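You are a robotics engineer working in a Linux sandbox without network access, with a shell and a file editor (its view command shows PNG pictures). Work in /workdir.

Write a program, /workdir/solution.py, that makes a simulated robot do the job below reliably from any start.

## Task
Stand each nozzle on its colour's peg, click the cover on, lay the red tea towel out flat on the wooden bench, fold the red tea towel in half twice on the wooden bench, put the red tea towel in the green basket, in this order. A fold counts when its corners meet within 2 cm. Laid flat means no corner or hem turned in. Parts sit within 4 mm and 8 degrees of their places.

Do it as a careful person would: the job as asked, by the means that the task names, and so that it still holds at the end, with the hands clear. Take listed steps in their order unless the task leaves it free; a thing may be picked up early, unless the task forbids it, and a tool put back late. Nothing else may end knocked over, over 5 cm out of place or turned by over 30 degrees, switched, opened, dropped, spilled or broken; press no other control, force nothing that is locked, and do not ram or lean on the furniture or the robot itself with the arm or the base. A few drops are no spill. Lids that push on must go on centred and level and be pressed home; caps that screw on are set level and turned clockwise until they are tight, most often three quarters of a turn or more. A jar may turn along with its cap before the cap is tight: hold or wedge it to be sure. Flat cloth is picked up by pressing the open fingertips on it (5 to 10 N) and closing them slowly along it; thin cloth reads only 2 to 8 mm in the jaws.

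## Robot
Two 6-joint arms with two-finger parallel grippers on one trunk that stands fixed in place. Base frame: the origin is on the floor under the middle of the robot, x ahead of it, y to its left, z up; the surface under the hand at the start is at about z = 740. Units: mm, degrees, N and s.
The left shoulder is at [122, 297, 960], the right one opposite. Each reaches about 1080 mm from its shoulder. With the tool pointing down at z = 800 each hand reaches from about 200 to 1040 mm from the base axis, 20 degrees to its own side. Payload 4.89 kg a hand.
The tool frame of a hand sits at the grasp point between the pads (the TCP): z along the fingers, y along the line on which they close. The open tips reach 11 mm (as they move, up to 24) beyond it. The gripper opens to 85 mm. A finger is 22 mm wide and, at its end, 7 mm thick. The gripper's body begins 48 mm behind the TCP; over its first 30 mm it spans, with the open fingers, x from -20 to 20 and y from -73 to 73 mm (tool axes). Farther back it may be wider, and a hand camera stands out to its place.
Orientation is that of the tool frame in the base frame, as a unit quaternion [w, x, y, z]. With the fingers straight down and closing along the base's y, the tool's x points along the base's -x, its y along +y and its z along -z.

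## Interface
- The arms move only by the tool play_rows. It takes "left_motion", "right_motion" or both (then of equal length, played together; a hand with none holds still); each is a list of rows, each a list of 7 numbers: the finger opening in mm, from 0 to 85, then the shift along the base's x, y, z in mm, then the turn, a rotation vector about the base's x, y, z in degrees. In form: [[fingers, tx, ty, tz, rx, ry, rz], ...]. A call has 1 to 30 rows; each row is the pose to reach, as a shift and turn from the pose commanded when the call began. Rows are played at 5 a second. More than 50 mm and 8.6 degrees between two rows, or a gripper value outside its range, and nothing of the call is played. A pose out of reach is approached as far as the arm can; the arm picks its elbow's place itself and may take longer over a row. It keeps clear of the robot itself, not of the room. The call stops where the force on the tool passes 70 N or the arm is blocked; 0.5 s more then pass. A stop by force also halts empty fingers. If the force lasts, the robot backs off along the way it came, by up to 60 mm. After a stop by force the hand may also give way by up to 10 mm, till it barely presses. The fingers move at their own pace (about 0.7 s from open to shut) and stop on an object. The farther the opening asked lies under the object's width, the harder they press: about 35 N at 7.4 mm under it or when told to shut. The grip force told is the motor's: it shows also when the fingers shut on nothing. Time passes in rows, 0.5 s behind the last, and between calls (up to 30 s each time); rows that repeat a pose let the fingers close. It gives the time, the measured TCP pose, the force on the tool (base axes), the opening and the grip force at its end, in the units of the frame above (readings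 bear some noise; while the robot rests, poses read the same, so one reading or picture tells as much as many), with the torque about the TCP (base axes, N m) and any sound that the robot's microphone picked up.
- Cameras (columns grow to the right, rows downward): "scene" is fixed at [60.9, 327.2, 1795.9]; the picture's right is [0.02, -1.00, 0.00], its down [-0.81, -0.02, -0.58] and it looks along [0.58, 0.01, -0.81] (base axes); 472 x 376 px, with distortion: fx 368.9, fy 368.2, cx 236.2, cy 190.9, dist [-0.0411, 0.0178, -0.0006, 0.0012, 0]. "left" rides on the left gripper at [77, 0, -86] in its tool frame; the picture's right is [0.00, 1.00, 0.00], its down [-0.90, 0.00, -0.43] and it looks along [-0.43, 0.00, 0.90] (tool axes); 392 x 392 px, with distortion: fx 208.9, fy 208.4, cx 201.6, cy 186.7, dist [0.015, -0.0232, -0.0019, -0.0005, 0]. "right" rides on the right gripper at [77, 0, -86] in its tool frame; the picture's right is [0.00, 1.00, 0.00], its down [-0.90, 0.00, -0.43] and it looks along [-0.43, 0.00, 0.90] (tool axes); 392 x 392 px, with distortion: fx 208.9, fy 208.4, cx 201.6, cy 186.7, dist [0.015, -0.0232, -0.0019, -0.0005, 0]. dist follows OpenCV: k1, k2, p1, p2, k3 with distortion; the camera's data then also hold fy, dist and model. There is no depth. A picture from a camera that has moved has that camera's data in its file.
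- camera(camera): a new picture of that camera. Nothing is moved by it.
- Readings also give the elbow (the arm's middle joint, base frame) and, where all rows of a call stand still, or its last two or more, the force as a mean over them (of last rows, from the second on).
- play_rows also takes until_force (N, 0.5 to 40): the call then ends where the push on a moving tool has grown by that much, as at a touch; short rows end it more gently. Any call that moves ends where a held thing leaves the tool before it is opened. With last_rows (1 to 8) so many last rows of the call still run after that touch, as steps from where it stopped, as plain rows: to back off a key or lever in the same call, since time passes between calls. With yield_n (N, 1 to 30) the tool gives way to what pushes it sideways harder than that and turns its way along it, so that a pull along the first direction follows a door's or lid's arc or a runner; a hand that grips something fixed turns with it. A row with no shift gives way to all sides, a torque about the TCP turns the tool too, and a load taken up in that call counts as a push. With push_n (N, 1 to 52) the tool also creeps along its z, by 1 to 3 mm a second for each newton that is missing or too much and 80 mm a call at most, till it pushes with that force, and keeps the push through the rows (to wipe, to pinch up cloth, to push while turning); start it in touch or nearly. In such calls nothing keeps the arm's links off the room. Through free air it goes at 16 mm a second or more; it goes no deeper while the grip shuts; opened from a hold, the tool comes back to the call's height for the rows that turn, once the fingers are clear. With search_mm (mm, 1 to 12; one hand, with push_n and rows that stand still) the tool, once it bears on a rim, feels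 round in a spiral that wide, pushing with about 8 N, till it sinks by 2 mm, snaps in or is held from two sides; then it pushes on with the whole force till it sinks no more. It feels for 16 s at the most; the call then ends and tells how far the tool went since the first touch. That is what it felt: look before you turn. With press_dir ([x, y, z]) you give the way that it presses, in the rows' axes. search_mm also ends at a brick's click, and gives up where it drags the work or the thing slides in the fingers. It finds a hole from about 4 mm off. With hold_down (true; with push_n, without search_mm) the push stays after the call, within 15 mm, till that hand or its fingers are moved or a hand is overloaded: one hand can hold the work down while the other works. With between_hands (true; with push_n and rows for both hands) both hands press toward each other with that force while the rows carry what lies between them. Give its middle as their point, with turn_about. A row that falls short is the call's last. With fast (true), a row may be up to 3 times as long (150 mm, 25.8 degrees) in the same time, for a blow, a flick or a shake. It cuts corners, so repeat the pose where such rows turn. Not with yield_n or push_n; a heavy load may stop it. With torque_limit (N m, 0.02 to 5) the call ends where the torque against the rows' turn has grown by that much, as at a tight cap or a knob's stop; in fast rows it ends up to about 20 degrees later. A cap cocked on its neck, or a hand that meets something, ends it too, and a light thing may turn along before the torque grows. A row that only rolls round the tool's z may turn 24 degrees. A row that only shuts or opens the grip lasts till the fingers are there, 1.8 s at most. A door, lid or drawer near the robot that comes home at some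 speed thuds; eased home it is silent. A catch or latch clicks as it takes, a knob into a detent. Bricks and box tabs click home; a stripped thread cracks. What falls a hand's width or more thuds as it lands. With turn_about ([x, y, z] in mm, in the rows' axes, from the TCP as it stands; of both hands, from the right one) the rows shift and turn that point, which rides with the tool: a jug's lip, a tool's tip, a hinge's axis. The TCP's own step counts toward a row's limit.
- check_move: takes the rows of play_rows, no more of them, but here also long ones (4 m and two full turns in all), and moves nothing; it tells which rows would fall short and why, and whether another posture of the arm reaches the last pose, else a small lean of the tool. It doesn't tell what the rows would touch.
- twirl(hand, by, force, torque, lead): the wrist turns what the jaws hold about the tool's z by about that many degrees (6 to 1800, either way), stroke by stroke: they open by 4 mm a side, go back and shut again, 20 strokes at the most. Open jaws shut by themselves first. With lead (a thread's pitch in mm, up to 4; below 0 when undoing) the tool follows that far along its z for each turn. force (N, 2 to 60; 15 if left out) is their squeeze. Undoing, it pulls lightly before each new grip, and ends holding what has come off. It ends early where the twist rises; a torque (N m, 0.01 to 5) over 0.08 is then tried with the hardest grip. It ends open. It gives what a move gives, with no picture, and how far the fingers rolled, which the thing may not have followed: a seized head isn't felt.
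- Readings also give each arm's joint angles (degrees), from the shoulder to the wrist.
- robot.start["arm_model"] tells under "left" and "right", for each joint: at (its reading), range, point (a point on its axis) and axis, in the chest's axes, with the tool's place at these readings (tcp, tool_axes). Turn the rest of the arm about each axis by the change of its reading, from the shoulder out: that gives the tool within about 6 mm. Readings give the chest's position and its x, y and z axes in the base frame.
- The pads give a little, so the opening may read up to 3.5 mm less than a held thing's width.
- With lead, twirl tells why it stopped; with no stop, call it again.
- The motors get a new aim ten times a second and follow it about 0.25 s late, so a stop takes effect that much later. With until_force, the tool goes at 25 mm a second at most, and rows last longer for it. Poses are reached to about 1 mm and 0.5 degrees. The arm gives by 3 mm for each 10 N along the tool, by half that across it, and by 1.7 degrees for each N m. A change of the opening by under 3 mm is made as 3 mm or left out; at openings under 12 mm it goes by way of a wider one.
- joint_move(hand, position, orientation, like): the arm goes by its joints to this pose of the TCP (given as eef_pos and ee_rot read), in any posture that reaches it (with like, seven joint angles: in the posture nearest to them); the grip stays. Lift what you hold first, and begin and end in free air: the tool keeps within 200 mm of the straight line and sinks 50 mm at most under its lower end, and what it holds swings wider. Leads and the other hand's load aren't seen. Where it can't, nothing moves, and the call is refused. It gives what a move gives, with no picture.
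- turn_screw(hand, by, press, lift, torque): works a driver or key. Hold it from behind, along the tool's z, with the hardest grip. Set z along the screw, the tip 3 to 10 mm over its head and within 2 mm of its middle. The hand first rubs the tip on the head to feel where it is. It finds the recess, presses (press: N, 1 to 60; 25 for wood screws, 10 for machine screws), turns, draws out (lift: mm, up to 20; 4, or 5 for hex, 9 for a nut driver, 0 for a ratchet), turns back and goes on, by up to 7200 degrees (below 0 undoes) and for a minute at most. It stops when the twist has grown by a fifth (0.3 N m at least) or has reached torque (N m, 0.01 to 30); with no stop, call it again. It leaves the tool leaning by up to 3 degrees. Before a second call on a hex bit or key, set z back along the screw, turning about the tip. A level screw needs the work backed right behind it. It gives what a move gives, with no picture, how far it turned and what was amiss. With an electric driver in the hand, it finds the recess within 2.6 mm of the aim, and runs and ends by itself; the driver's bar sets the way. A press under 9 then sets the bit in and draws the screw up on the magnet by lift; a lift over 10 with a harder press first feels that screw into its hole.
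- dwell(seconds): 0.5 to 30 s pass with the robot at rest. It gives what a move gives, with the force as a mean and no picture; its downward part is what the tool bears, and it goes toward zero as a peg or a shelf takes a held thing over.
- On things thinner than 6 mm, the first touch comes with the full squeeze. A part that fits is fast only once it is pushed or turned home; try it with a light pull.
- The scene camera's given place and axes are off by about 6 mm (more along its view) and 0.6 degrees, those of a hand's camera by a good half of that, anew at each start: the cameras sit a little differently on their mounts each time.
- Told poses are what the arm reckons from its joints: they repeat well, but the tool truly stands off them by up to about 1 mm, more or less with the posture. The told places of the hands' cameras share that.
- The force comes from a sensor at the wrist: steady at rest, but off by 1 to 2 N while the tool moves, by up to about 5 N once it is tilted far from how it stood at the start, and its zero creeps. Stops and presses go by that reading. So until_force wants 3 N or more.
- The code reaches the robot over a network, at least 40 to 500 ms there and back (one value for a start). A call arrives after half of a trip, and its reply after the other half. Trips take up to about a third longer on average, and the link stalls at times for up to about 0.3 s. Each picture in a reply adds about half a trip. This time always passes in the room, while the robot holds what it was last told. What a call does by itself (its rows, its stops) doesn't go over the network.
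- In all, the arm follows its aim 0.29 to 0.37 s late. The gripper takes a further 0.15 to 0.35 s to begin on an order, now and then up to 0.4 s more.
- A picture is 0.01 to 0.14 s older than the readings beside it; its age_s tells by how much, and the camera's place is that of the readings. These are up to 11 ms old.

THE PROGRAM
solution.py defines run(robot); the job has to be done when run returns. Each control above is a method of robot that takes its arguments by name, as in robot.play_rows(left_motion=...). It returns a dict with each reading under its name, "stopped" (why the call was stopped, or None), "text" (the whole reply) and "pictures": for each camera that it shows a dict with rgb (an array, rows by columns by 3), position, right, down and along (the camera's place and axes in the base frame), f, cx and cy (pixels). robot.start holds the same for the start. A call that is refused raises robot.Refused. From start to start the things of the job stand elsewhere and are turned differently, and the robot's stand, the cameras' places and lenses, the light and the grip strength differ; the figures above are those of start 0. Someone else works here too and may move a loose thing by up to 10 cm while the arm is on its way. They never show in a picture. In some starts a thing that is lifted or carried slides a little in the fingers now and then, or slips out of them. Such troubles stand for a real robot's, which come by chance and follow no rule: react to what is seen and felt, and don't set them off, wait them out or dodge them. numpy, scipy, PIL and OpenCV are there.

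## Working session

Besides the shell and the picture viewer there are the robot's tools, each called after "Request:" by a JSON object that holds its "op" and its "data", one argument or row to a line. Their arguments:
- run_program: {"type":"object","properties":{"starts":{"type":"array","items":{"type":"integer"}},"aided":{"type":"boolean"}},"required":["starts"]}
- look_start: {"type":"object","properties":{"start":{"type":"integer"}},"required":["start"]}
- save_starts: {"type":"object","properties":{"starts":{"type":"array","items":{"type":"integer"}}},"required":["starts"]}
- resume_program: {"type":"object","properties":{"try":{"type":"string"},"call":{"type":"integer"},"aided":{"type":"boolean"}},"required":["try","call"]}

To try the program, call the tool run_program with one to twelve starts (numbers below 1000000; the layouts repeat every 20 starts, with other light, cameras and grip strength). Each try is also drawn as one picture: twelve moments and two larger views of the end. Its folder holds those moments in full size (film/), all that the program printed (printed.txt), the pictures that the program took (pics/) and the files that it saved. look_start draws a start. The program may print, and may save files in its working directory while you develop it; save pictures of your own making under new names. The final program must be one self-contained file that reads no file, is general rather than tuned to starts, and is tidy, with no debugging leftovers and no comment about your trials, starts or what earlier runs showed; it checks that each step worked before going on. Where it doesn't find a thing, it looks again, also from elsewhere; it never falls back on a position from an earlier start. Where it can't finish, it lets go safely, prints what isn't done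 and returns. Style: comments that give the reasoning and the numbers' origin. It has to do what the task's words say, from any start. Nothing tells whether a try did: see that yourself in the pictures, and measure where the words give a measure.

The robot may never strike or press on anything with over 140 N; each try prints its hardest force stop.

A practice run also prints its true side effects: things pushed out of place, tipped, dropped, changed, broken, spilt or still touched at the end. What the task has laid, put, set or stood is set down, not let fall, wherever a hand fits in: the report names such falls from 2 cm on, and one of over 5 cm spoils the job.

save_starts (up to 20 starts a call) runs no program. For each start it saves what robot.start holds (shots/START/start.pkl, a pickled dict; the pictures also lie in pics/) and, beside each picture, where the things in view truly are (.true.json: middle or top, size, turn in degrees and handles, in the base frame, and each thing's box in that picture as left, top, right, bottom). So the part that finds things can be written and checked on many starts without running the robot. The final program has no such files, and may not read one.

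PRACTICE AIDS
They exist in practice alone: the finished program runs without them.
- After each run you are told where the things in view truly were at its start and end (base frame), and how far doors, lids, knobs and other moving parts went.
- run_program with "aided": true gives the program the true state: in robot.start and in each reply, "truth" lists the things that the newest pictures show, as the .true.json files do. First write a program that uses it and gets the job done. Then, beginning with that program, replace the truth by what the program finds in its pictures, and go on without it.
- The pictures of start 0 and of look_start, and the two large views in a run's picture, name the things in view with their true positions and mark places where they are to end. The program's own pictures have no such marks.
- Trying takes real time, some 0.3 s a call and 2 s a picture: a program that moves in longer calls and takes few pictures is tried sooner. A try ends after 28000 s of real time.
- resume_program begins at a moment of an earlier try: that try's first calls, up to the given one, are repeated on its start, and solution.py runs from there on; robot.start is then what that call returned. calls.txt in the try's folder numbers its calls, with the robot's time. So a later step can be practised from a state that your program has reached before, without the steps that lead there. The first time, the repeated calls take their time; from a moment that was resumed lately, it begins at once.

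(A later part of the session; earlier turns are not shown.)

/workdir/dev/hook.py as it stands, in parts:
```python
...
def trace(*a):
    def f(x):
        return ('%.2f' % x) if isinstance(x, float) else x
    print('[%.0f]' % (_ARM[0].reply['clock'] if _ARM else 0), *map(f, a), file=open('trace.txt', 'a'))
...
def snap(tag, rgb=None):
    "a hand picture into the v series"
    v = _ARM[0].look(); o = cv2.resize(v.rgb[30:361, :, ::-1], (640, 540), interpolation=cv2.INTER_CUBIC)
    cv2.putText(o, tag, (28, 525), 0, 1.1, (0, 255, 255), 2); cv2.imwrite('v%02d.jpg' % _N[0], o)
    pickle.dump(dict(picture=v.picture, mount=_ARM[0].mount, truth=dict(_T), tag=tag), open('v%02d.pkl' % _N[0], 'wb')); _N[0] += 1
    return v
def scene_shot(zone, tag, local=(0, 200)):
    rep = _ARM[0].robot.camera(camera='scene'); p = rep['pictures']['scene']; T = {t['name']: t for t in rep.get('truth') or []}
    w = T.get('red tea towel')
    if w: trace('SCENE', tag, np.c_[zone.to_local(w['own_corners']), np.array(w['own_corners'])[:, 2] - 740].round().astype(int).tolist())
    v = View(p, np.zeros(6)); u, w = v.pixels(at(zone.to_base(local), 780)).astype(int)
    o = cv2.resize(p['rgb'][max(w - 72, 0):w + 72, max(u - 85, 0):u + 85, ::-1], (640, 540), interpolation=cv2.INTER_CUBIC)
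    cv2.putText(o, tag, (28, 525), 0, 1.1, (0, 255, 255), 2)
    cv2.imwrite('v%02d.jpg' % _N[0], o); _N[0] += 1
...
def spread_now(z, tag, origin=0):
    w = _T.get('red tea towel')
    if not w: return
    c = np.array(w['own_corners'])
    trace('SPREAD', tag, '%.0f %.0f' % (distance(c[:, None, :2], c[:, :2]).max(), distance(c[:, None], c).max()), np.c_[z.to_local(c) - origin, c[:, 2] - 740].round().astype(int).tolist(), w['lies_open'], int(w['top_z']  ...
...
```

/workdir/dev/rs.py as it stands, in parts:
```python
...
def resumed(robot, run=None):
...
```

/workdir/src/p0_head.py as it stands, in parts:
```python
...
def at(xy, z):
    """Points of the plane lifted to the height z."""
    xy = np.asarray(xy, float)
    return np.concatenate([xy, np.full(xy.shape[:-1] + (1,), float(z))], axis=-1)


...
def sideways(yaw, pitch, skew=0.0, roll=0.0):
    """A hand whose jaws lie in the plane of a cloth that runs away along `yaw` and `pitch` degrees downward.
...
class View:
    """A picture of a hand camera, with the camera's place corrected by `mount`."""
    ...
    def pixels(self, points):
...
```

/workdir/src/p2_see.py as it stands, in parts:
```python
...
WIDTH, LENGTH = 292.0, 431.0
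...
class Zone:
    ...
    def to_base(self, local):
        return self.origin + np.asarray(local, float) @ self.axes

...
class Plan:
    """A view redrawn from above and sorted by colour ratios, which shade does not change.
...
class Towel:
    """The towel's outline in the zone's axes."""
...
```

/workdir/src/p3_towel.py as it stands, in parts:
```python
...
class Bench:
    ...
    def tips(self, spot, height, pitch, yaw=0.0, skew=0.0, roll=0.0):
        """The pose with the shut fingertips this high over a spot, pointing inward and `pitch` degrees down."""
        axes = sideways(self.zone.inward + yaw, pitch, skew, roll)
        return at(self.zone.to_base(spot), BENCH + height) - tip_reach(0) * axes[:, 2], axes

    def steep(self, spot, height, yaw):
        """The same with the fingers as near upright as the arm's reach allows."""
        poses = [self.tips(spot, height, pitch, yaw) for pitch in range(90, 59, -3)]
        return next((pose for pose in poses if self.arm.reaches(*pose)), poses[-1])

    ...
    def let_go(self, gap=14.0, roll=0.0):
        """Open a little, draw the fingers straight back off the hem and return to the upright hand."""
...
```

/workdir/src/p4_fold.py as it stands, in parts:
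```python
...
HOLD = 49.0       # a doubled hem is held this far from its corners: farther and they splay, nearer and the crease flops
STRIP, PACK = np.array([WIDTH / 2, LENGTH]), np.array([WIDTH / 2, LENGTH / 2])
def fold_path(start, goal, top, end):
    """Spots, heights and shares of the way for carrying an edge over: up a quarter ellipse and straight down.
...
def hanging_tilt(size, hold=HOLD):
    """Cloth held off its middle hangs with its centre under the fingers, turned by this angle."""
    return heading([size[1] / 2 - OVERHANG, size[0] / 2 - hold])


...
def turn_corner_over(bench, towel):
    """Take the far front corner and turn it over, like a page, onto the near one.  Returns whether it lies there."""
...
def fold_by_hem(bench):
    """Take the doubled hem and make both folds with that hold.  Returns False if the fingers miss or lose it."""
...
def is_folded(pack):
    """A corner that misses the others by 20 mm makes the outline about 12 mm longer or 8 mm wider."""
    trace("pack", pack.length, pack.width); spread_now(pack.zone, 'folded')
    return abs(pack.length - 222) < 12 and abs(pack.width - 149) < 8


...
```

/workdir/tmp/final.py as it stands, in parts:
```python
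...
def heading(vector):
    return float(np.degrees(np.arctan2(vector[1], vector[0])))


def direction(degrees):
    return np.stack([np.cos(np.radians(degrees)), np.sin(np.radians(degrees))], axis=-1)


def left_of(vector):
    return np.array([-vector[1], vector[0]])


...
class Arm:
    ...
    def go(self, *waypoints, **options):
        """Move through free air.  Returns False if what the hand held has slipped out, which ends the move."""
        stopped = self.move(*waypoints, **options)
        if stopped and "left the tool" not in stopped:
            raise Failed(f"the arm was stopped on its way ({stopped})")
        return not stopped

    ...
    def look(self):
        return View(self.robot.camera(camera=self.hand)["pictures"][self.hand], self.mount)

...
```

View /tmp/m.jpg

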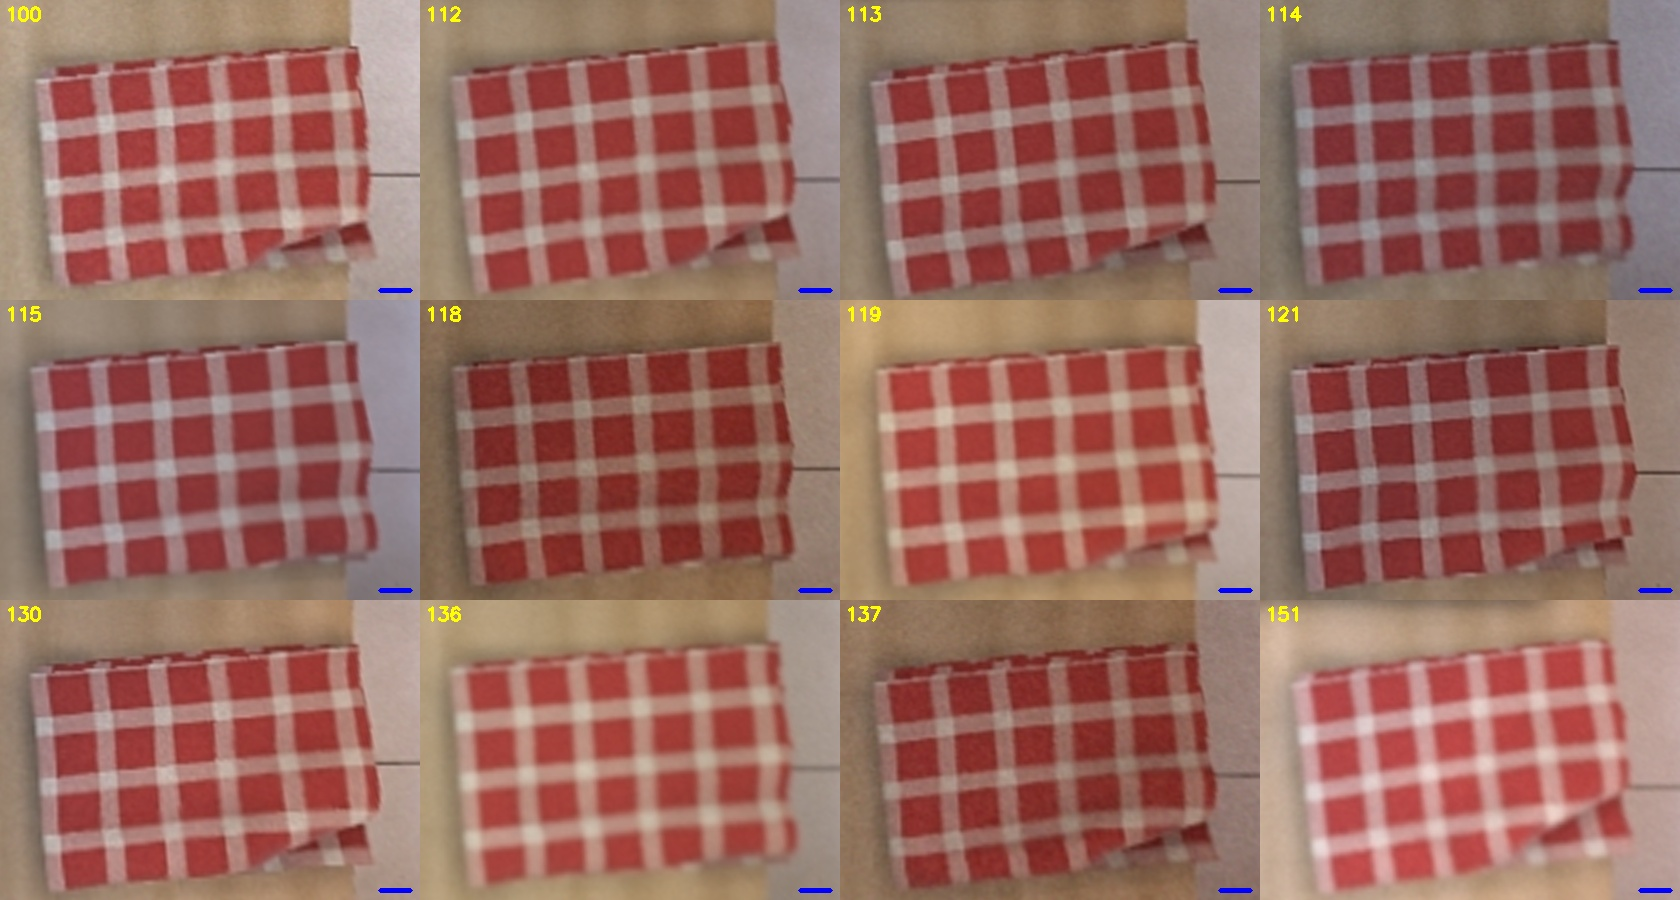

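```bash
cd /workdir && python3 - <<'E'
import glob,cv2,numpy as np
t=[]
for d in sorted(glob.glob('runs/153_start*')):
    f=sorted(glob.glob(d+'/pics/*_left.png'))
    for g in f[::-1]:
        im=cv2.imread(g); h=cv2.cvtColor(cv2.GaussianBlur(im,(0,0),1),cv2.COLOR_BGR2HSV)
        m=((h[...,0]>60)&(h[...,0]<90)&(h[...,1]>100)).astype(np.uint8); m=cv2.morphologyEx(m,cv2.MORPH_CLOSE,np.ones((9,9),np.uint8))
        n,l,st,c=cv2.connectedComponentsWithStats(m)
        if n>1: break
    x,y=c[1+np.argmax(st[1:,4])].astype(int); im=cv2.copyMakeBorder(im,100,100,100,100,0)
    im=cv2.resize(im[y+100-65:y+100+65,x+100-90:x+100+90],None,fx=2.2,fy=2.2,interpolation=cv2.INTER_CUBIC); cv2.putText(im,d.split('start')[-1],(5,20),0,0.6,(0,255,255),2); t.append(im)
cv2.imwrite('/tmp/b.jpg',np.vstack([np.hstack(t[i:i+4]) for i in range(0,12,4)]))
E
python3 dev/packzoom.py 127; ls dev; cat dev/mk.sh dev/rs.py; sed -n 245,285p runs/153_start151/calls.txt | cut -c1-110
```

```text
at.py
base.py
cal.py
calls.py
cam.py
cn.py
dr.py
dr2.py
dr3.py
dr4.py
e1.py
e2.py
e3.py
e4.py
e5.py
e6.py
e7.py
e8.py
edge.py
f0.py
f1.py
f10.py
f2.py
f3.py
f4.py
f5.py
f6.py
f7.py
f8.py
f9.py
final.py
fit5.py
flat.py
flatm.py
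from.py
ft.py
ft.sh
g1.py
g10.py
g11.py
g12.py
g13.py
g14.py
g15.py
g16.py
g17.py
g18.py
g19.py
g2.py
g20.py
g21.py
g22.py
g23.py
g3.py
g4.py
g5.py
g6.py
g7.py
g8.py
g9.py
gr.py
grid.py
heldm.py
heldpics.py
hook.py
hv.py
kin.py
kn.py
kn2.py
kn3.py
kn4.py
last.sh
layouts.py
lf.py
lf2.py
lib.py
mk.sh
mk23.py
mkf.sh
mont.py
nz.py
off.py
old_p3.py
old_p4.py
packzoom.py
pics.py
pm.py
q.py
r1.py
r2.py
reg.py
rows.py
rs.py
sh22.py
show.py
snaps.py
st.py
sum.py
t1.py
t2.py
t3.py
t4.py
t5.py
t6.py
t7.py
tab.py
tab2.py
tab3.py
tab4.py
tab5.py
tc.py
tv.py
v2.sh
vb.sh
vf.sh
vr.sh
zoom.py
cd /workdir; cat src/p*.py dev/hook.py ${1:+dev/$1.py} > solution.py; python3 -m py_compile solution.py
import glob, json
def resumed(robot, run=None):
    run = run or json.load(open('/workdir/tmp/queue.json'))['v'][0]['run']
    "a Bench rebuilt from the last plan of an earlier try, and the next variant of the queue"
    arm = Arm(robot, 'left'); fs = sorted(glob.glob('/workdir/runs/%s_start%d/v*.pkl' % (run, start_no())))
    d = [d for d in (pickle.load(open(f, 'rb')) for f in fs) if 'zone' in d][-1]
    arm.mount = d['mount']; bench = Bench.__new__(Bench); bench.arm = arm; bench.zone = Zone(*d['zone'])
    bench.case = np.array([bench.zone.tray - 85, 277.])
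    n = int(os.getcwd().split('/')[-1][:3]); q = json.load(open('/workdir/tmp/queue.json'))
    v = q['v'][(n - q['first']) % len(q['v'])]; trace('VARIANT', v)
    return bench, v
245 540.0 s play_rows
246 542.8 s play_rows
247 544.0 s play_rows
248 547.0 s play_rows
249 547.2 s camera
250 547.8 s check_move
251 552.6 s play_rows
252 555.4 s play_rows
253 559.8 s play_rows
254 560.1 s camera
255 567.1 s play_rows
256 574.1 s play_rows
257 579.5 s play_rows
258 583.7 s play_rows
259 584.0 s camera
260 588.3 s play_rows
261 590.4 s play_rows
262 592.2 s play_rows
263 595.8 s play_rows
264 598.6 s play_rows
265 598.9 s camera
266 601.0 s play_rows
267 601.2 s camera
268 604.8 s play_rows
269 608.3 s play_rows
270 609.5 s play_rows
271 612.5 s play_rows
272 612.8 s camera
273 614.9 s play_rows
274 615.2 s camera
275 615.8 s check_move
276 620.0 s play_rows
277 622.7 s play_rows
278 623.9 s play_rows
279 628.1 s play_rows
280 628.4 s camera
281 629.0 s check_move
282 633.8 s play_rows
283 636.8 s play_rows
284 645.1 s play_rows
285 647.3 s play_rows
```

View /tmp/b.jpg

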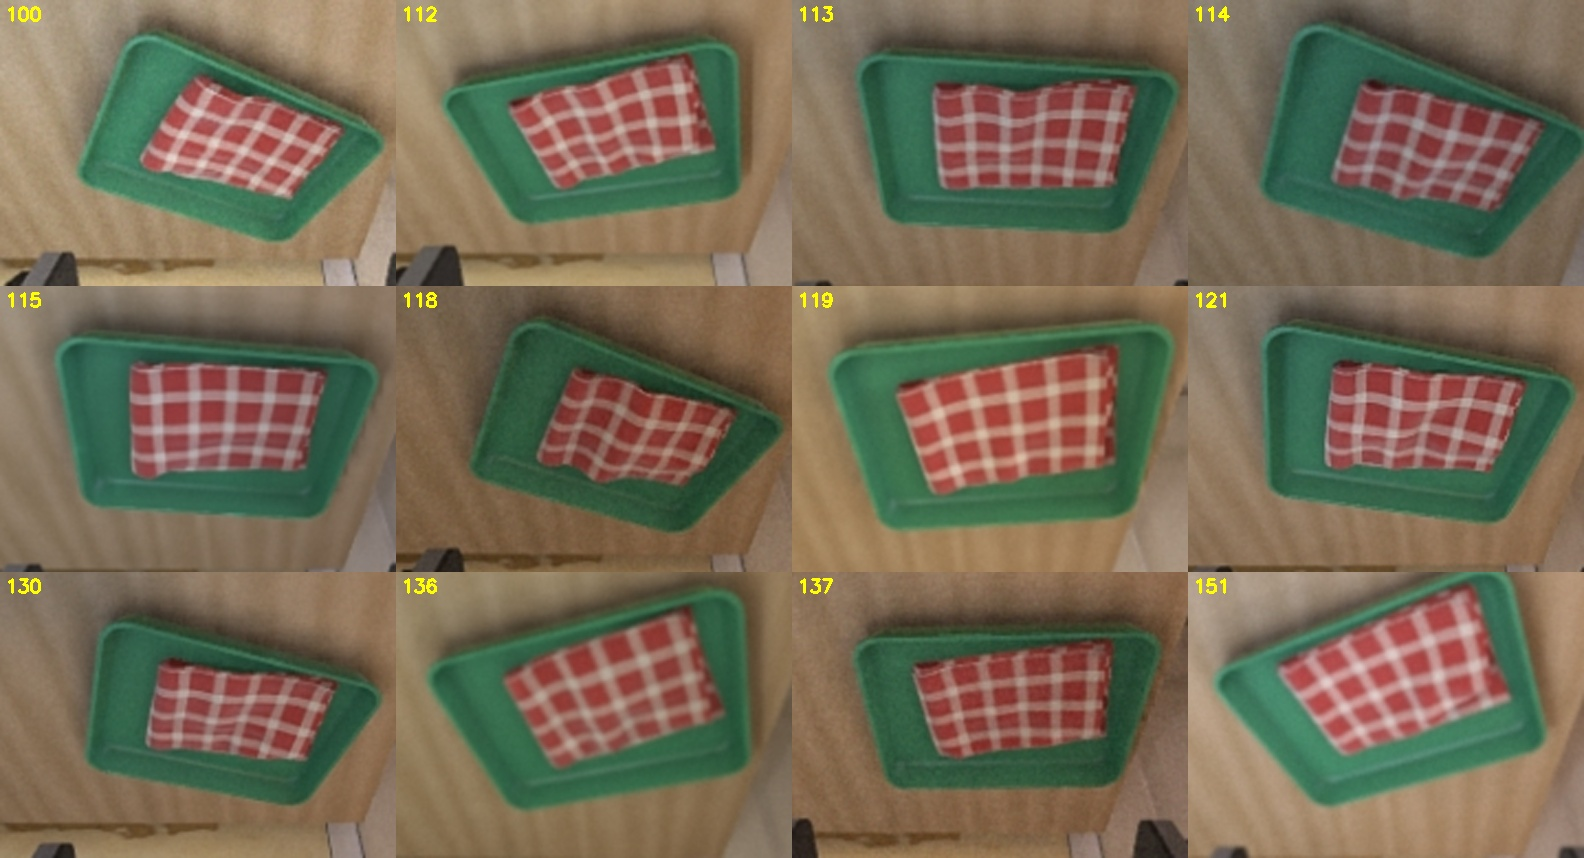

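View /tmp/m.jpg

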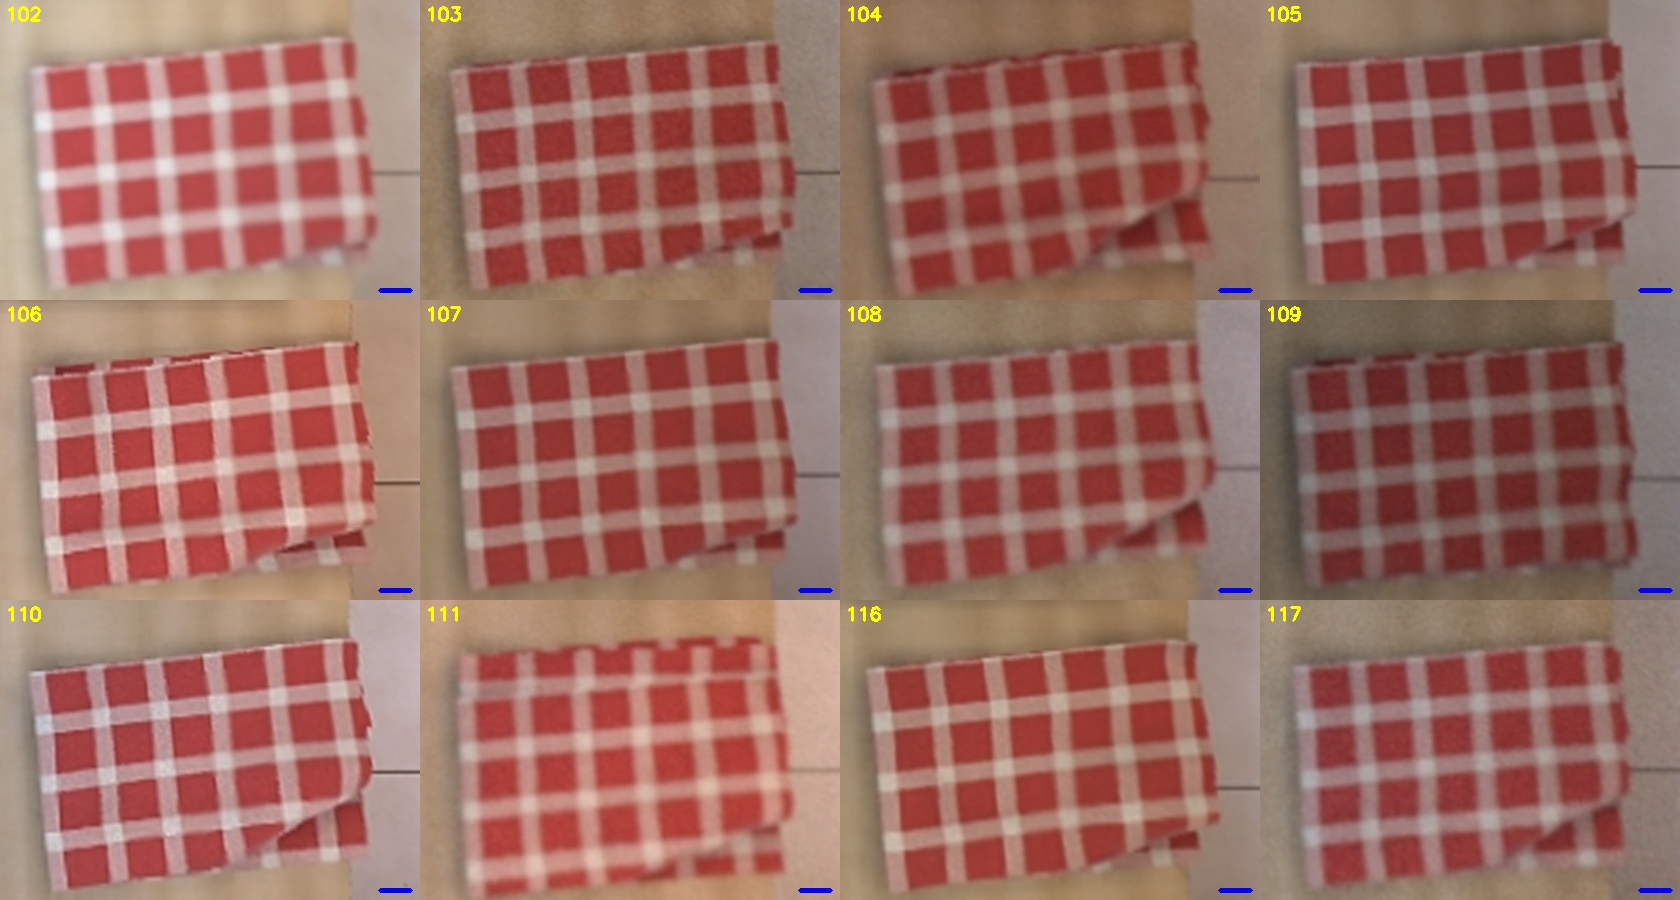

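```bash
cd /workdir && ls -d runs/14[0-9]* runs/15[01]* | tr '\n' ' ' | cut -c1-1500; echo; for r in 145 146 147 148 149 150; do d=$(ls -d runs/${r}_*|head -1); echo $d; head -2 $d/calls.txt; grep -n -i -m2 'resum' $d/calls.txt; head -2 $d/trace.txt | cut -c1-200; ls -l --time-style=full-iso $d/film.png | cut -c30-70; done; cat dev/t7.py dev/g23.py dev/mk23.py dev/q.py; cat tmp/queue.json; nproc
```

```text
runs/140_start111 runs/141_start111 runs/142_start111 runs/143_start111 runs/144_start101 runs/144_start111 runs/144_start78 runs/144_start89 runs/144_start90 runs/144_start91 runs/144_start93 runs/144_start94 runs/144_start96 runs/144_start97 runs/144_start98 runs/144_start99 runs/145_start98 runs/146_start98 runs/147_start98 runs/148_start98 runs/149_start98 runs/150_start98 runs/151_start101 runs/151_start111 runs/151_start78 runs/151_start89 runs/151_start90 runs/151_start91 runs/151_start93 runs/151_start94 runs/151_start96 runs/151_start97 runs/151_start98 runs/151_start99 

runs/145_start98
1 2.5 s play_rows
2 4.5 s play_rows
[176] VARIANT {'run': '144', 'look': 1, 'lean': 20}
[178] TOWEL 0 run [[154, 418], [-133, 425], [-148, -10], [144, -14]] [3, 1, 6, -7] 0.99 6 seen 0.993 437 294 [[-148, -8], [137, -16], [153, 415], [-133, 421]]
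738 1970-01-01 00:00:00.000000000 +0000 r
runs/146_start98
1 2.5 s play_rows
2 4.5 s play_rows
[176] VARIANT {'run': '144', 'top': 122, 'lean': 20}
[178] TOWEL 0 run [[154, 418], [-133, 425], [-148, -10], [144, -14]] [3, 1, 6, -7] 0.99 6 seen 0.993 437 294 [[-148, -8], [138, -16], [154, 415], [-133, 421]]
349 1970-01-01 00:00:00.000000000 +0000 r
runs/147_start98
1 2.5 s play_rows
2 4.5 s play_rows
[176] VARIANT {'run': '144', 'lean': 20, 'by': [-55, -110]}
[178] TOWEL 0 run [[154, 418], [-133, 425], [-148, -10], [144, -14]] [3, 1, 6, -7] 0.99 6 seen 0.993 437 294 [[-148, -8], [138, -16], [154, 415], [-133, 421]]
141 1970-01-01 00:00:00.000000000 +0000 r
runs/148_start98
1 2.5 s play_rows
2 4.5 s play_rows
[176] VARIANT {'run': '144', 'top': 130, 'lean': 15, 'by': [-105, -80], 'all': 1}
[178] TOWEL 0 run [[154, 418], [-133, 425], [-148, -10], [144, -14]] [3, 1, 6, -7] 0.99 6 seen 0.994 438 294 [[-148, -8], [138, -16], [154, 415], [-133, 421]]
225 1970-01-01 00:00:00.000000000 +0000 r
runs/149_start98
1 2.5 s play_rows
2 4.5 s play_rows
[176] VARIANT {'run': '144', 'top': 130, 'lean': 15, 'by': [-120, -100], 'all': 1}
[178] TOWEL 0 run [[154, 418], [-133, 425], [-148, -10], [144, -14]] [3, 1, 6, -7] 0.99 6 seen 0.993 437 294 [[-148, -8], [138, -16], [154, 415], [-133, 421]]
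387 1970-01-01 00:00:00.000000000 +0000 r
runs/150_start98
1 2.5 s play_rows
2 4.5 s play_rows
[176] VARIANT {'run': '144', 'top': 130, 'lean': 15, 'by': [-90, -65]}
[178] TOWEL 0 run [[154, 418], [-133, 425], [-148, -10], [144, -14]] [3, 1, 6, -7] 0.99 6 seen 0.993 437 294 [[-148, -8], [138, -16], [154, 415], [-133, 421]]
089 1970-01-01 00:00:00.000000000 +0000 r
@guarded
def run(robot):
    arm = Arm(robot, "left")
    park(Arm(robot, "right"))
    case = find_case(arm); calibrate(arm, case); case = find_case(arm, case.centre)
    bench = Bench(arm, case)
    bench.make_room()
    fold_twice(bench, lay_flat(bench))
    put_in_basket(bench)
    leave(arm, bench); return_basket(bench)
def truth(bench):
    w = _T['red tea towel']; return np.c_[bench.zone.to_local(w['own_corners']), np.array(w['own_corners'])[:, 2] - 740]
V = {}
def slacken(bench, towel):
    T0 = truth(bench)
    spot = towel.corners[2] - 22
    if V.get('pinch'):
        spot = towel.corners[2] - 30
        bench.pull(spot, spot + np.array(V.get('by', [-80, -100])), direction(45), V.get('lift', 15))
    else:
        bench.slide(spot, spot + np.array(V.get('by', [-80, -100])), direction(90), gap=0)
    V.get('look') and bench.towel(); trace('PRE', (truth(bench) - T0).round().astype(int).tolist())

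def turn_corner_over(bench, towel):
    """Take the far front corner and turn it over, like a page, onto the near one.  Returns whether it lies there."""
    arm, tips, front = bench.arm, bench.tips, front_corners(towel)
    slacken(bench, towel)
    view = arm.look_down_on(bench.zone.to_base(front[1] - [40, 80]), BENCH + 75, bench.zone.along, 60, CLEAR + 60)
    far = corner_seen(bench, view, 1, front[1, 0] - 20)
    trace("far", far, front[1])
    far[1] = (far[1] + 2 * front[1, 1]) / 3
    arm.go((arm.commanded + 90 * UP, None), rest=0)
    skew = bench.easy_skew(front[0, 0], 8)
    # The fingers cover the very corner, for what stands out beside them would curl back.
    start = bench.take_hem(far[0] - 9, roll=-180)
    if start is None:
        return False
    rel(bench, 'far')
    # The top hem had better end behind the lower one than ahead of it, for the edge will sweep out only that slack.
    # Skew swings the corner inward round the fingertips.
    mirrored = (start - far) * [-1, 1] + [2.5, 3.5 - 0.3 * skew]
    # An arch nearly as high as half the hem peels the cloth up to the crease; a flatter pull would push the lower layer.
    # It leans inward, or the rear of the crease would come taut and draw the hem out over the edge.
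    arch = [tips(spot + [0, V.get('lean', 15) * np.sin(np.pi * share)], height, np.interp(share, [0.7, 1], [LEVEL, 45]), skew * share,
                 roll=-180 * (1 - share)) for spot, height, share in fold_path(start, front[0] + mirrored + [3, 2], V.get('top', 138), 35)]
    held = arm.go(*arch, step=25, rest=2)
    # The near corner still gives way, so the hand looks, follows and looks again.  The last step takes a third as much.
    before = corner_seen(bench, arm.look(), -1, front[0, 0] - 15)
    trace("hover", before, before - front[0] - 8)
    held &= arm.go(tips(before + mirrored - [3, 0], 33, 45, skew), step=10, rest=2)
    corner = corner_seen(bench, arm.look(), -1, before[0] - 20)
    goal = corner + mirrored + [(corner[0] - before[0]) / 3, 0]
    held &= arm.go(tips(goal, 15, 20, skew), step=10)
    trace("turned", skew, mirrored, corner, held, arm.gap)
    snap('turned'); spread_now(bench.zone, 'held')
    # The fingers leave in line with the taut long side; straight back, they would drag the top layer round with them.
    arm.grip(14)
    arm.go(tips(goal - [15, 16], 16, 20, skew - 4), step=8, rest=0)
    bench.let_go(14)
    return held


@guarded
def run(robot):
    bench, v = resumed(robot); V.update(v)
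    towel = bench.towel()
    turn_corner_over(bench, towel); bench.towel(); spread_now(bench.zone, 'free')
    if v.get('all'):
        fold_by_hem(bench); is_folded(bench.towel())
s=open('/workdir/src/p4_fold.py').read()
f=s[s.index('def turn_corner_over'):s.index('def doubled_hem')]
f=f.replace("[3, 2], 138, 35)","[3, 2], V.get('top', 138), 35)").replace("[0, 15 * np.sin","[0, V.get('lean', 15) * np.sin")
t=open('/workdir/dev/g22.py').read()
t=t.replace("@guarded",f+"@guarded").replace("bench.towel(); trace('PRE'","V.get('look') and bench.towel(); trace('PRE'").replace("V['by']","np.array(V.get('by', [-80, -100]))")
open('/workdir/dev/g23.py','w').write(t)
"usage: q.py test 'python list of dicts' : build solution.py and set the queue of variants for the next resumes"
import sys,json,glob,os
n=max(int(os.path.basename(d)[:3]) for d in glob.glob('/workdir/runs/*'))+1
json.dump(dict(first=n,v=eval(sys.argv[2])),open('/workdir/tmp/queue.json','w'))
os.system('cd /workdir; cat src/p*.py dev/hook.py dev/rs.py dev/%s.py > solution.py; python3 -m py_compile solution.py'%sys.argv[1]); print('first',n)
{"first": 148, "v": [{"run": "144", "top": 130, "lean": 15, "by": [-105, -80], "all": 1}, {"run": "144", "top": 130, "lean": 15, "by": [-120, -100], "all": 1}, {"run": "144", "top": 130, "lean": 15, "by": [-90, -65]}]}2
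```

```bash
cd /workdir && awk '$2>170 && $2<180' runs/144_start98/calls.txt; cat > dev/g24.py <<'E'
V = {}
def way(start, goal, inward, v):
    fall = fold_path(start, goal + 15 * inward, 177, 22)[6:] + [(goal, 17, 1)]
    out = []
    for spot, height, share in fall:
        side = v.get('S', 0) * np.interp(height, v.get('h', [17, 22, 100, 177]), v.get('w', [0, 0.1, 1, 0.5]))
        fwd = v.get('F', 0) * np.interp(height, [22, 100, 177], [0, 1, 0])
        out.append((spot - left_of(inward) * side - fwd * inward, height, share))
    return out
def carry_over(bench, start, depth):
    arm, tilt = bench.arm, hanging_tilt(STRIP)
    goal = start - (LENGTH - 2 * depth) * direction(90 - tilt)
    rise = fold_path(start, goal, 165, 0)[:6]
    top = [bench.steep(spot, 12 + height, tilt) for spot, height, _ in rise]
    held = arm.go(*top, step=25, rest=2)
    scene_shot(bench.zone, 'top', (-30, 120))
    for k, v in enumerate(V['list']):
        strip = Towel(Plan(arm.look(), bench.zone))
        foot, inward = strip.side(-1, 45, 150)
        lying = strip.outline[strip.outline[:, 1] < 100]
        across, reach = (lying - foot) @ -left_of(inward), (lying - foot) @ inward
        width, end = np.median(across[across > 100]), np.median(reach[(abs(across - HOLD) < 25) & (reach < 80)])
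        trace("free end", v, foot, inward * 57.3, width, end)
        goal = foot + inward * (end + depth - 12) - left_of(inward) * (width / 2 - 71 + HOLD)
        poses = [bench.tips(spot, height, np.interp(share, [0.5, 0.95], [90, 25]), 90 - heading(inward)) for spot, height, share in way(start, goal, inward, v)]
        if v.get('mid'):
            held &= arm.go(*poses[:3], step=25, rest=2); snap('mid'); scene_shot(bench.zone, 'mid', (-30, 120))
            held &= arm.go(*poses[3:], step=25, rest=2)
        else:
            held &= arm.go(*poses, step=25, rest=2)
        snap(str(v)[1:-1].replace("'", '')); spread_now(bench.zone, 'down'); scene_shot(bench.zone, str(k), (-30, 120))
        if k < len(V['list']) - 1:
            arm.go(*poses[-2::-1], top[-1], step=25, rest=2)
    bench.let_go(12)
    return held

@guarded
def run(robot):
    bench, v = resumed(robot); V.update(v)
    towel = bench.towel()
    turn_corner_over(bench, towel)
    fold_by_hem(bench); is_folded(bench.towel())
E
python3 dev/q.py g24 "[dict(run='144',list=[dict(S=0,mid=1),dict(S=40),dict(S=0,F=30),dict(S=70)])]"
```

```text
81 171.6 s play_rows
82 172.5 s play_rows
83 176.4 s play_rows
84 176.6 s camera
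first 154
```

Request:
{"op": "resume_program", "data": {
  "try": "144_start98",
  "call": 83,
  "aided": true
}}

```text
start 98: the program ran to its end; ended at 313 s after 71 calls; force stops 0; side effects: none; picture: runs/154_start98/film.png
truly, at the start (base frame, mm): red piping nozzle middle [477.0, 197.0, 766.0], turned -135.0 degrees; orange piping nozzle middle [368.0, 222.0, 766.0], turned -135.0 degrees; yellow piping nozzle middle [544.0, 130.0, 766.0], turned -135.0 degrees; green piping nozzle middle [410.0, 264.0, 766.0], turned -135.0 degrees; blue piping nozzle middle [502.0, 88.0, 766.0], turned -135.0 degrees; purple piping nozzle middle [435.0, 155.0, 766.0], turned -135.0 degrees; case cover middle [504.0, 334.0, 784.0], turned -135.0 degrees; red tea towel middle [741.0, 460.0, 759.0], its own corners [[838.0, 461.0, 741.0], [822.0, 387.0, 741.0], [622.0, 502.0, 741.0], [749.0, 606.0, 741.0]], 26% lying open; wooden bench top [890.0, 327.0, 740.0], turned -135.0 degrees; towel basket top [974.0, 676.0, 744.0], turned -159.0 degrees; nozzle tray middle [511.0, 231.0, 746.0], turned -135.0 degrees; nozzle case middle [614.0, 224.0, 765.0], turned -135.0 degrees; nozzle leaflet middle [891.0, -49.0, 873.0], turned -139.0 degrees
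truly, at the end (base frame, mm): red piping nozzle middle [477.0, 197.0, 766.0], turned -135.0 degrees; orange piping nozzle middle [368.0, 222.0, 766.0], turned -135.0 degrees; yellow piping nozzle middle [544.0, 130.0, 766.0], turned -135.0 degrees; green piping nozzle middle [410.0, 264.0, 766.0], turned -135.0 degrees; blue piping nozzle middle [502.0, 88.0, 766.0], turned -135.0 degrees; purple piping nozzle middle [435.0, 155.0, 766.0], turned -135.0 degrees; case cover middle [504.0, 334.0, 784.0], turned -135.0 degrees; red tea towel middle [636.0, 500.0, 745.0], its own corners [[514.0, 517.0, 741.0], [513.0, 514.0, 742.0], [510.0, 516.0, 745.0], [516.0, 514.0, 755.0]], 26% lying open; wooden bench top [890.0, 327.0, 740.0], turned -135.0 degrees; towel basket top [986.0, 686.0, 744.0], turned -160.0 degrees; nozzle case middle [614.0, 224.0, 765.0], turned -135.0 degrees
```

```bash
cd /workdir; grep -E 'free end|SPREAD|CRASH|SHORT|pack' runs/154_start98/trace.txt | cut -c1-190; ls runs/154_start98/v*.jpg | wc -l; cat dev/mont.py
```

```text
[216] SPREAD held 435 435 [[75, 307, 3], [-109, 417, 1], [-167, -14, -4], [-172, -10, 19]] 0.57 38
[271] free end {'S': 0, 'mid': 1} [-133.5    0. ] [ 4.3 57.1] 140.77 0.27
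[277] SPREAD down 7 25 [[-127, 0, 1], [-131, 2, 2], [-133, 1, 21], [-131, 5, 25]] 0.26 25
[281] free end {'S': 40} [-133.7    0. ] [ 4.4 57.1] 140.77 0.29
[286] SPREAD down 7 24 [[-127, 0, 1], [-131, 2, 2], [-133, 1, 21], [-131, 5, 24]] 0.26 25
[290] free end {'S': 0, 'F': 30} [-133.4    0. ] [ 4.4 57.1] 140.67 -0.03
[294] SPREAD down 7 20 [[-129, -2, 1], [-131, 0, 2], [-132, -2, 16], [-132, 5, 20]] 0.26 27
[299] free end {'S': 70} [-133.9    0. ] [ 4.6 57.1] 140.85 -1.75
[304] SPREAD down 7 23 [[-129, -2, 1], [-132, -1, 2], [-133, 0, 19], [-131, 4, 23]] 0.26 27
[313] pack 223.65 151.93
[313] SPREAD folded 6 14 [[-129, -2, 1], [-132, -1, 2], [-133, -5, 5], [-130, 1, 15]] 0.26 27
23
import sys,cv2,numpy as np,os
def mont(ims,out,cols=3,scale=1.25,labels=None):
    ims=[cv2.resize(i,None,fx=scale,fy=scale,interpolation=cv2.INTER_CUBIC if scale>1 else cv2.INTER_AREA) for i in ims]
    H=max(i.shape[0] for i in ims);W=max(i.shape[1] for i in ims)
    rows=(len(ims)+cols-1)//cols
    M=np.zeros((rows*H,cols*W,3),np.uint8)
    for k,i in enumerate(ims):
        y,x=k//cols*H,k%cols*W
        M[y:y+i.shape[0],x:x+i.shape[1]]=i
        if labels: cv2.putText(M,str(labels[k]),(x+4,y+16),0,0.5,(0,255,255),1,cv2.LINE_AA)
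    cv2.imwrite(out,M)
if __name__=='__main__':
    out,cols,scale=sys.argv[1],int(sys.argv[2]),float(sys.argv[3]); fs=sys.argv[4:]
    mont([cv2.imread(f) for f in fs],out,cols,scale,[os.path.basename(f)[:-4] for f in fs])
```

```bash
cd /workdir/runs/154_start98 && python3 ../../dev/mont.py /tmp/m.jpg 4 0.62 $(ls v*.jpg | tail -16)
```

```text
(no output)
```

View /tmp/m.jpg

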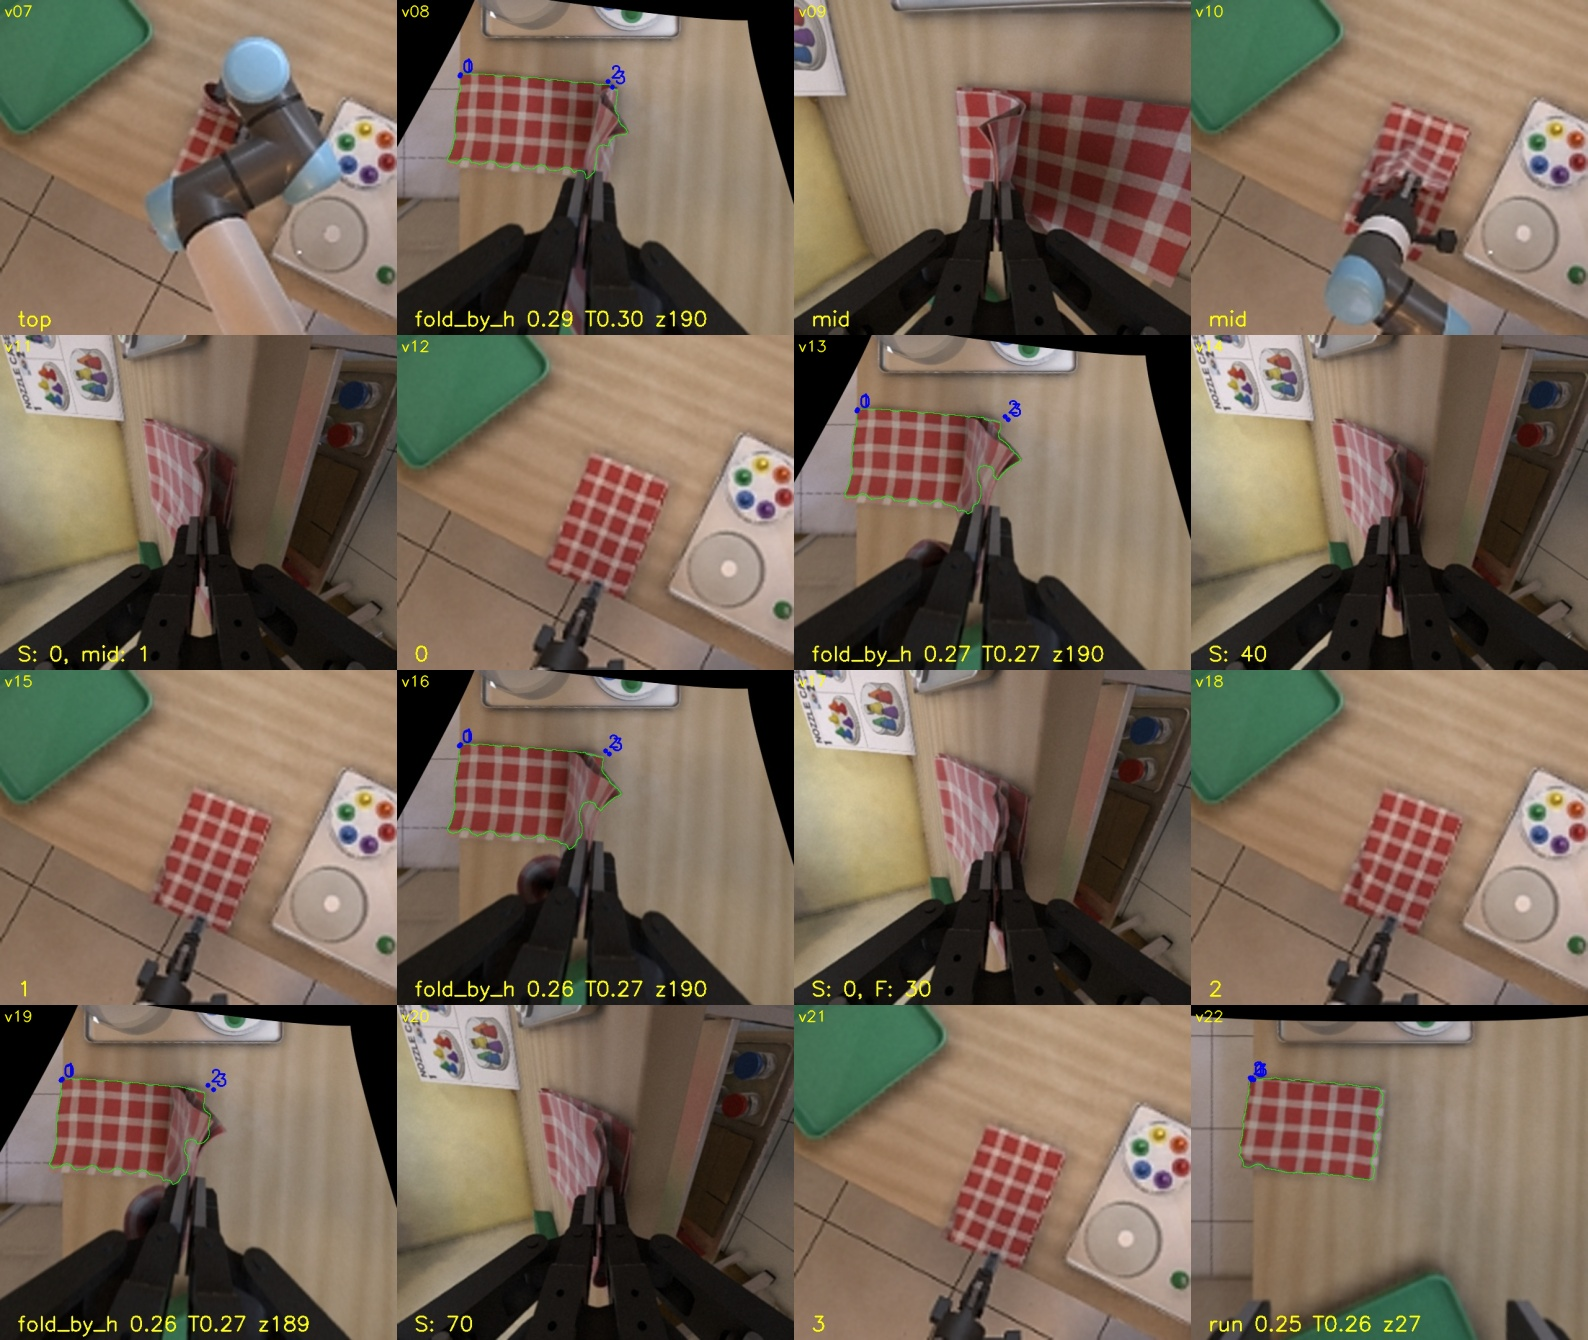

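```bash
cd /workdir/runs/154_start98 && python3 - <<'E'
import cv2,numpy as np
t=[cv2.resize(cv2.imread('v%02d.jpg'%i)[170:470,210:470],None,fx=1.3,fy=1.3,interpolation=cv2.INTER_CUBIC) for i in (12,15,18,21)]
t.append(cv2.resize(cv2.imread('v22.jpg')[90:330,50:330],(455,390),interpolation=cv2.INTER_CUBIC))
cv2.imwrite('/tmp/m.jpg',np.hstack(t))
E
```

```text
(no output)
```

View /tmp/m.jpg

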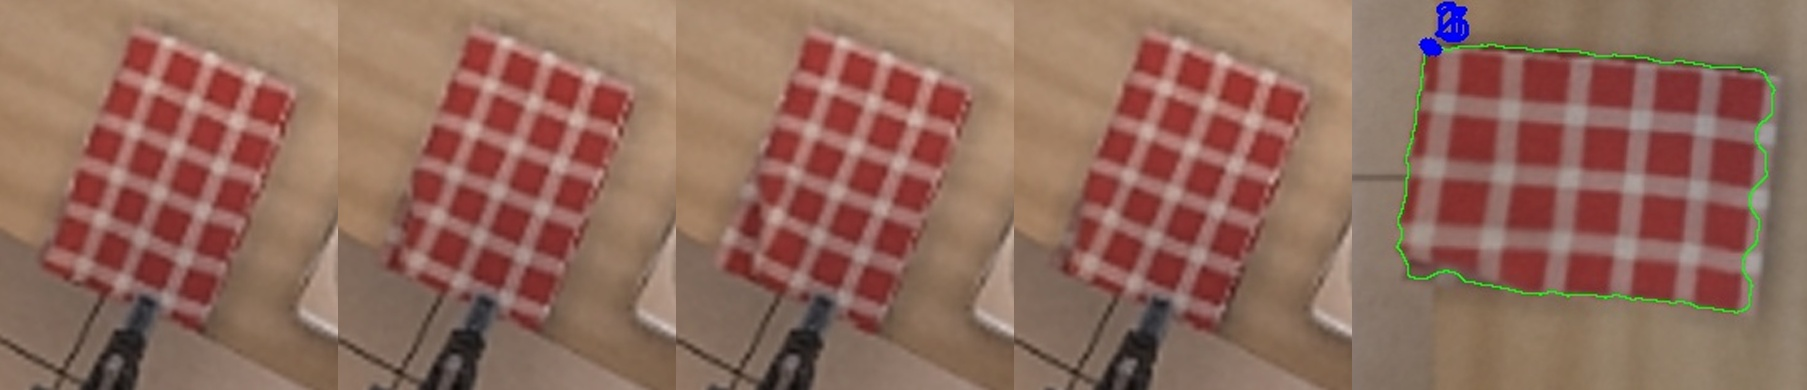

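```bash
cd /workdir && grep -E 'hem skew' runs/154_start98/trace.txt; awk '$2>262 && $2<274' runs/154_start98/calls.txt; cat > dev/g25.py <<'E'
def descent(bench, start, goal, inward, v):
    fall = fold_path(start, goal + 15 * inward, 177, 22)[6:] + [(goal, 17, 1)]
    out = []
    for spot, height, share in fall:
        side = v.get('S', 0) * np.interp(height, v.get('h', [17, 22, 60, 110, 177]), v.get('w', [0, 0.25, 1, 1, 0]))
        fwd = v.get('F', 0) * np.interp(height, [22, 100, 177], [0, 1, 0])
        roll = v.get('R', 0) * np.interp(height, [17, 22, 48, 120, 177], [0, 0.4, 1, 1, 0])
        skew = v.get('K', 0) * np.interp(height, [17, 22, 48, 120, 177], [0, 0.4, 1, 1, 0])
        out.append(bench.tips(spot - left_of(inward) * side - fwd * inward, height, np.interp(share, [0.5, v.get('pe', 0.95)], [90, v.get('P', 25)]), 90 - heading(inward), skew, roll))
    return out
def crop(zone, tag):
    p = _ARM[0].robot.camera(camera='scene')['pictures']['scene']; v = View(p, np.zeros(6))
    a, b = np.meshgrid(np.arange(60, -170, -0.7), np.arange(260, -50, -0.7))
    pts = at(zone.to_base(np.stack([a, b], -1)), 748); w = v.pixels(pts).astype(np.float32)
    o = cv2.remap(p['rgb'][:, :, ::-1].copy(), w[..., 0], w[..., 1], cv2.INTER_CUBIC)
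    cv2.putText(o, tag, (3, 18), 0, 0.55, (0, 255, 255), 2); cv2.imwrite('c%02d.jpg' % _N[0], o); _N[0] += 1

@guarded
def run(robot):
    bench, V = resumed(robot); arm = bench.arm; arm.asked_gap = 0; depth = V['depth']
    start = np.array([bench.zone.tray + 125, LENGTH - depth + 5]); top = (arm.commanded.copy(), arm.axes.copy())
    strip = Towel(Plan(arm.look(), bench.zone))
    foot, inward = strip.side(-1, 45, 150)
    lying = strip.outline[strip.outline[:, 1] < 100]
    across, reach = (lying - foot) @ -left_of(inward), (lying - foot) @ inward
    width, end = np.median(across[across > 100]), np.median(reach[(abs(across - HOLD) < 25) & (reach < 80)])
    goal = foot + inward * (end + depth - 12) - left_of(inward) * (width / 2 - 71 + HOLD)
    for k, v in enumerate(V['list']):
        poses = descent(bench, start, goal, inward, v)
        arm.go(*poses, step=v.get('step', 25), rest=2)
        crop(bench.zone, str(v)[1:-1].replace("'", '').replace(' ', ''))
        if k < len(V['list']) - 1:
            arm.go(*descent(bench, start, goal, inward, {})[-2::-2], top, step=45, rest=2)
    bench.let_go(12); is_folded(bench.towel())
E
python3 - <<'E'
import sys; sys.argv=['x']; exec(open('/workdir/src/p0_head.py').read())
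for r in (0,30): print(r, sideways(-45,25,0,r)[:,0].round(2))
E
```

```text
[249] hem skew 3.74 3.74 20.11
123 262.4 s play_rows
124 267.5 s play_rows
125 267.6 s camera
126 271.4 s play_rows
127 271.5 s camera
128 271.6 s camera
0 [-0.71 -0.71  0.  ]
30 [-0.76 -0.46 -0.45]
```

```bash
cd /workdir && python3 dev/q.py g25 "[dict(run='144',depth=20.11,list=[dict(),dict(),dict(R=30),dict(R=50),dict(S=45),dict(S=45,R=30),dict(K=-25),dict(K=25),dict(F=-20),dict(),dict(S=70,R=45)])]"
```

```text
first 155
```

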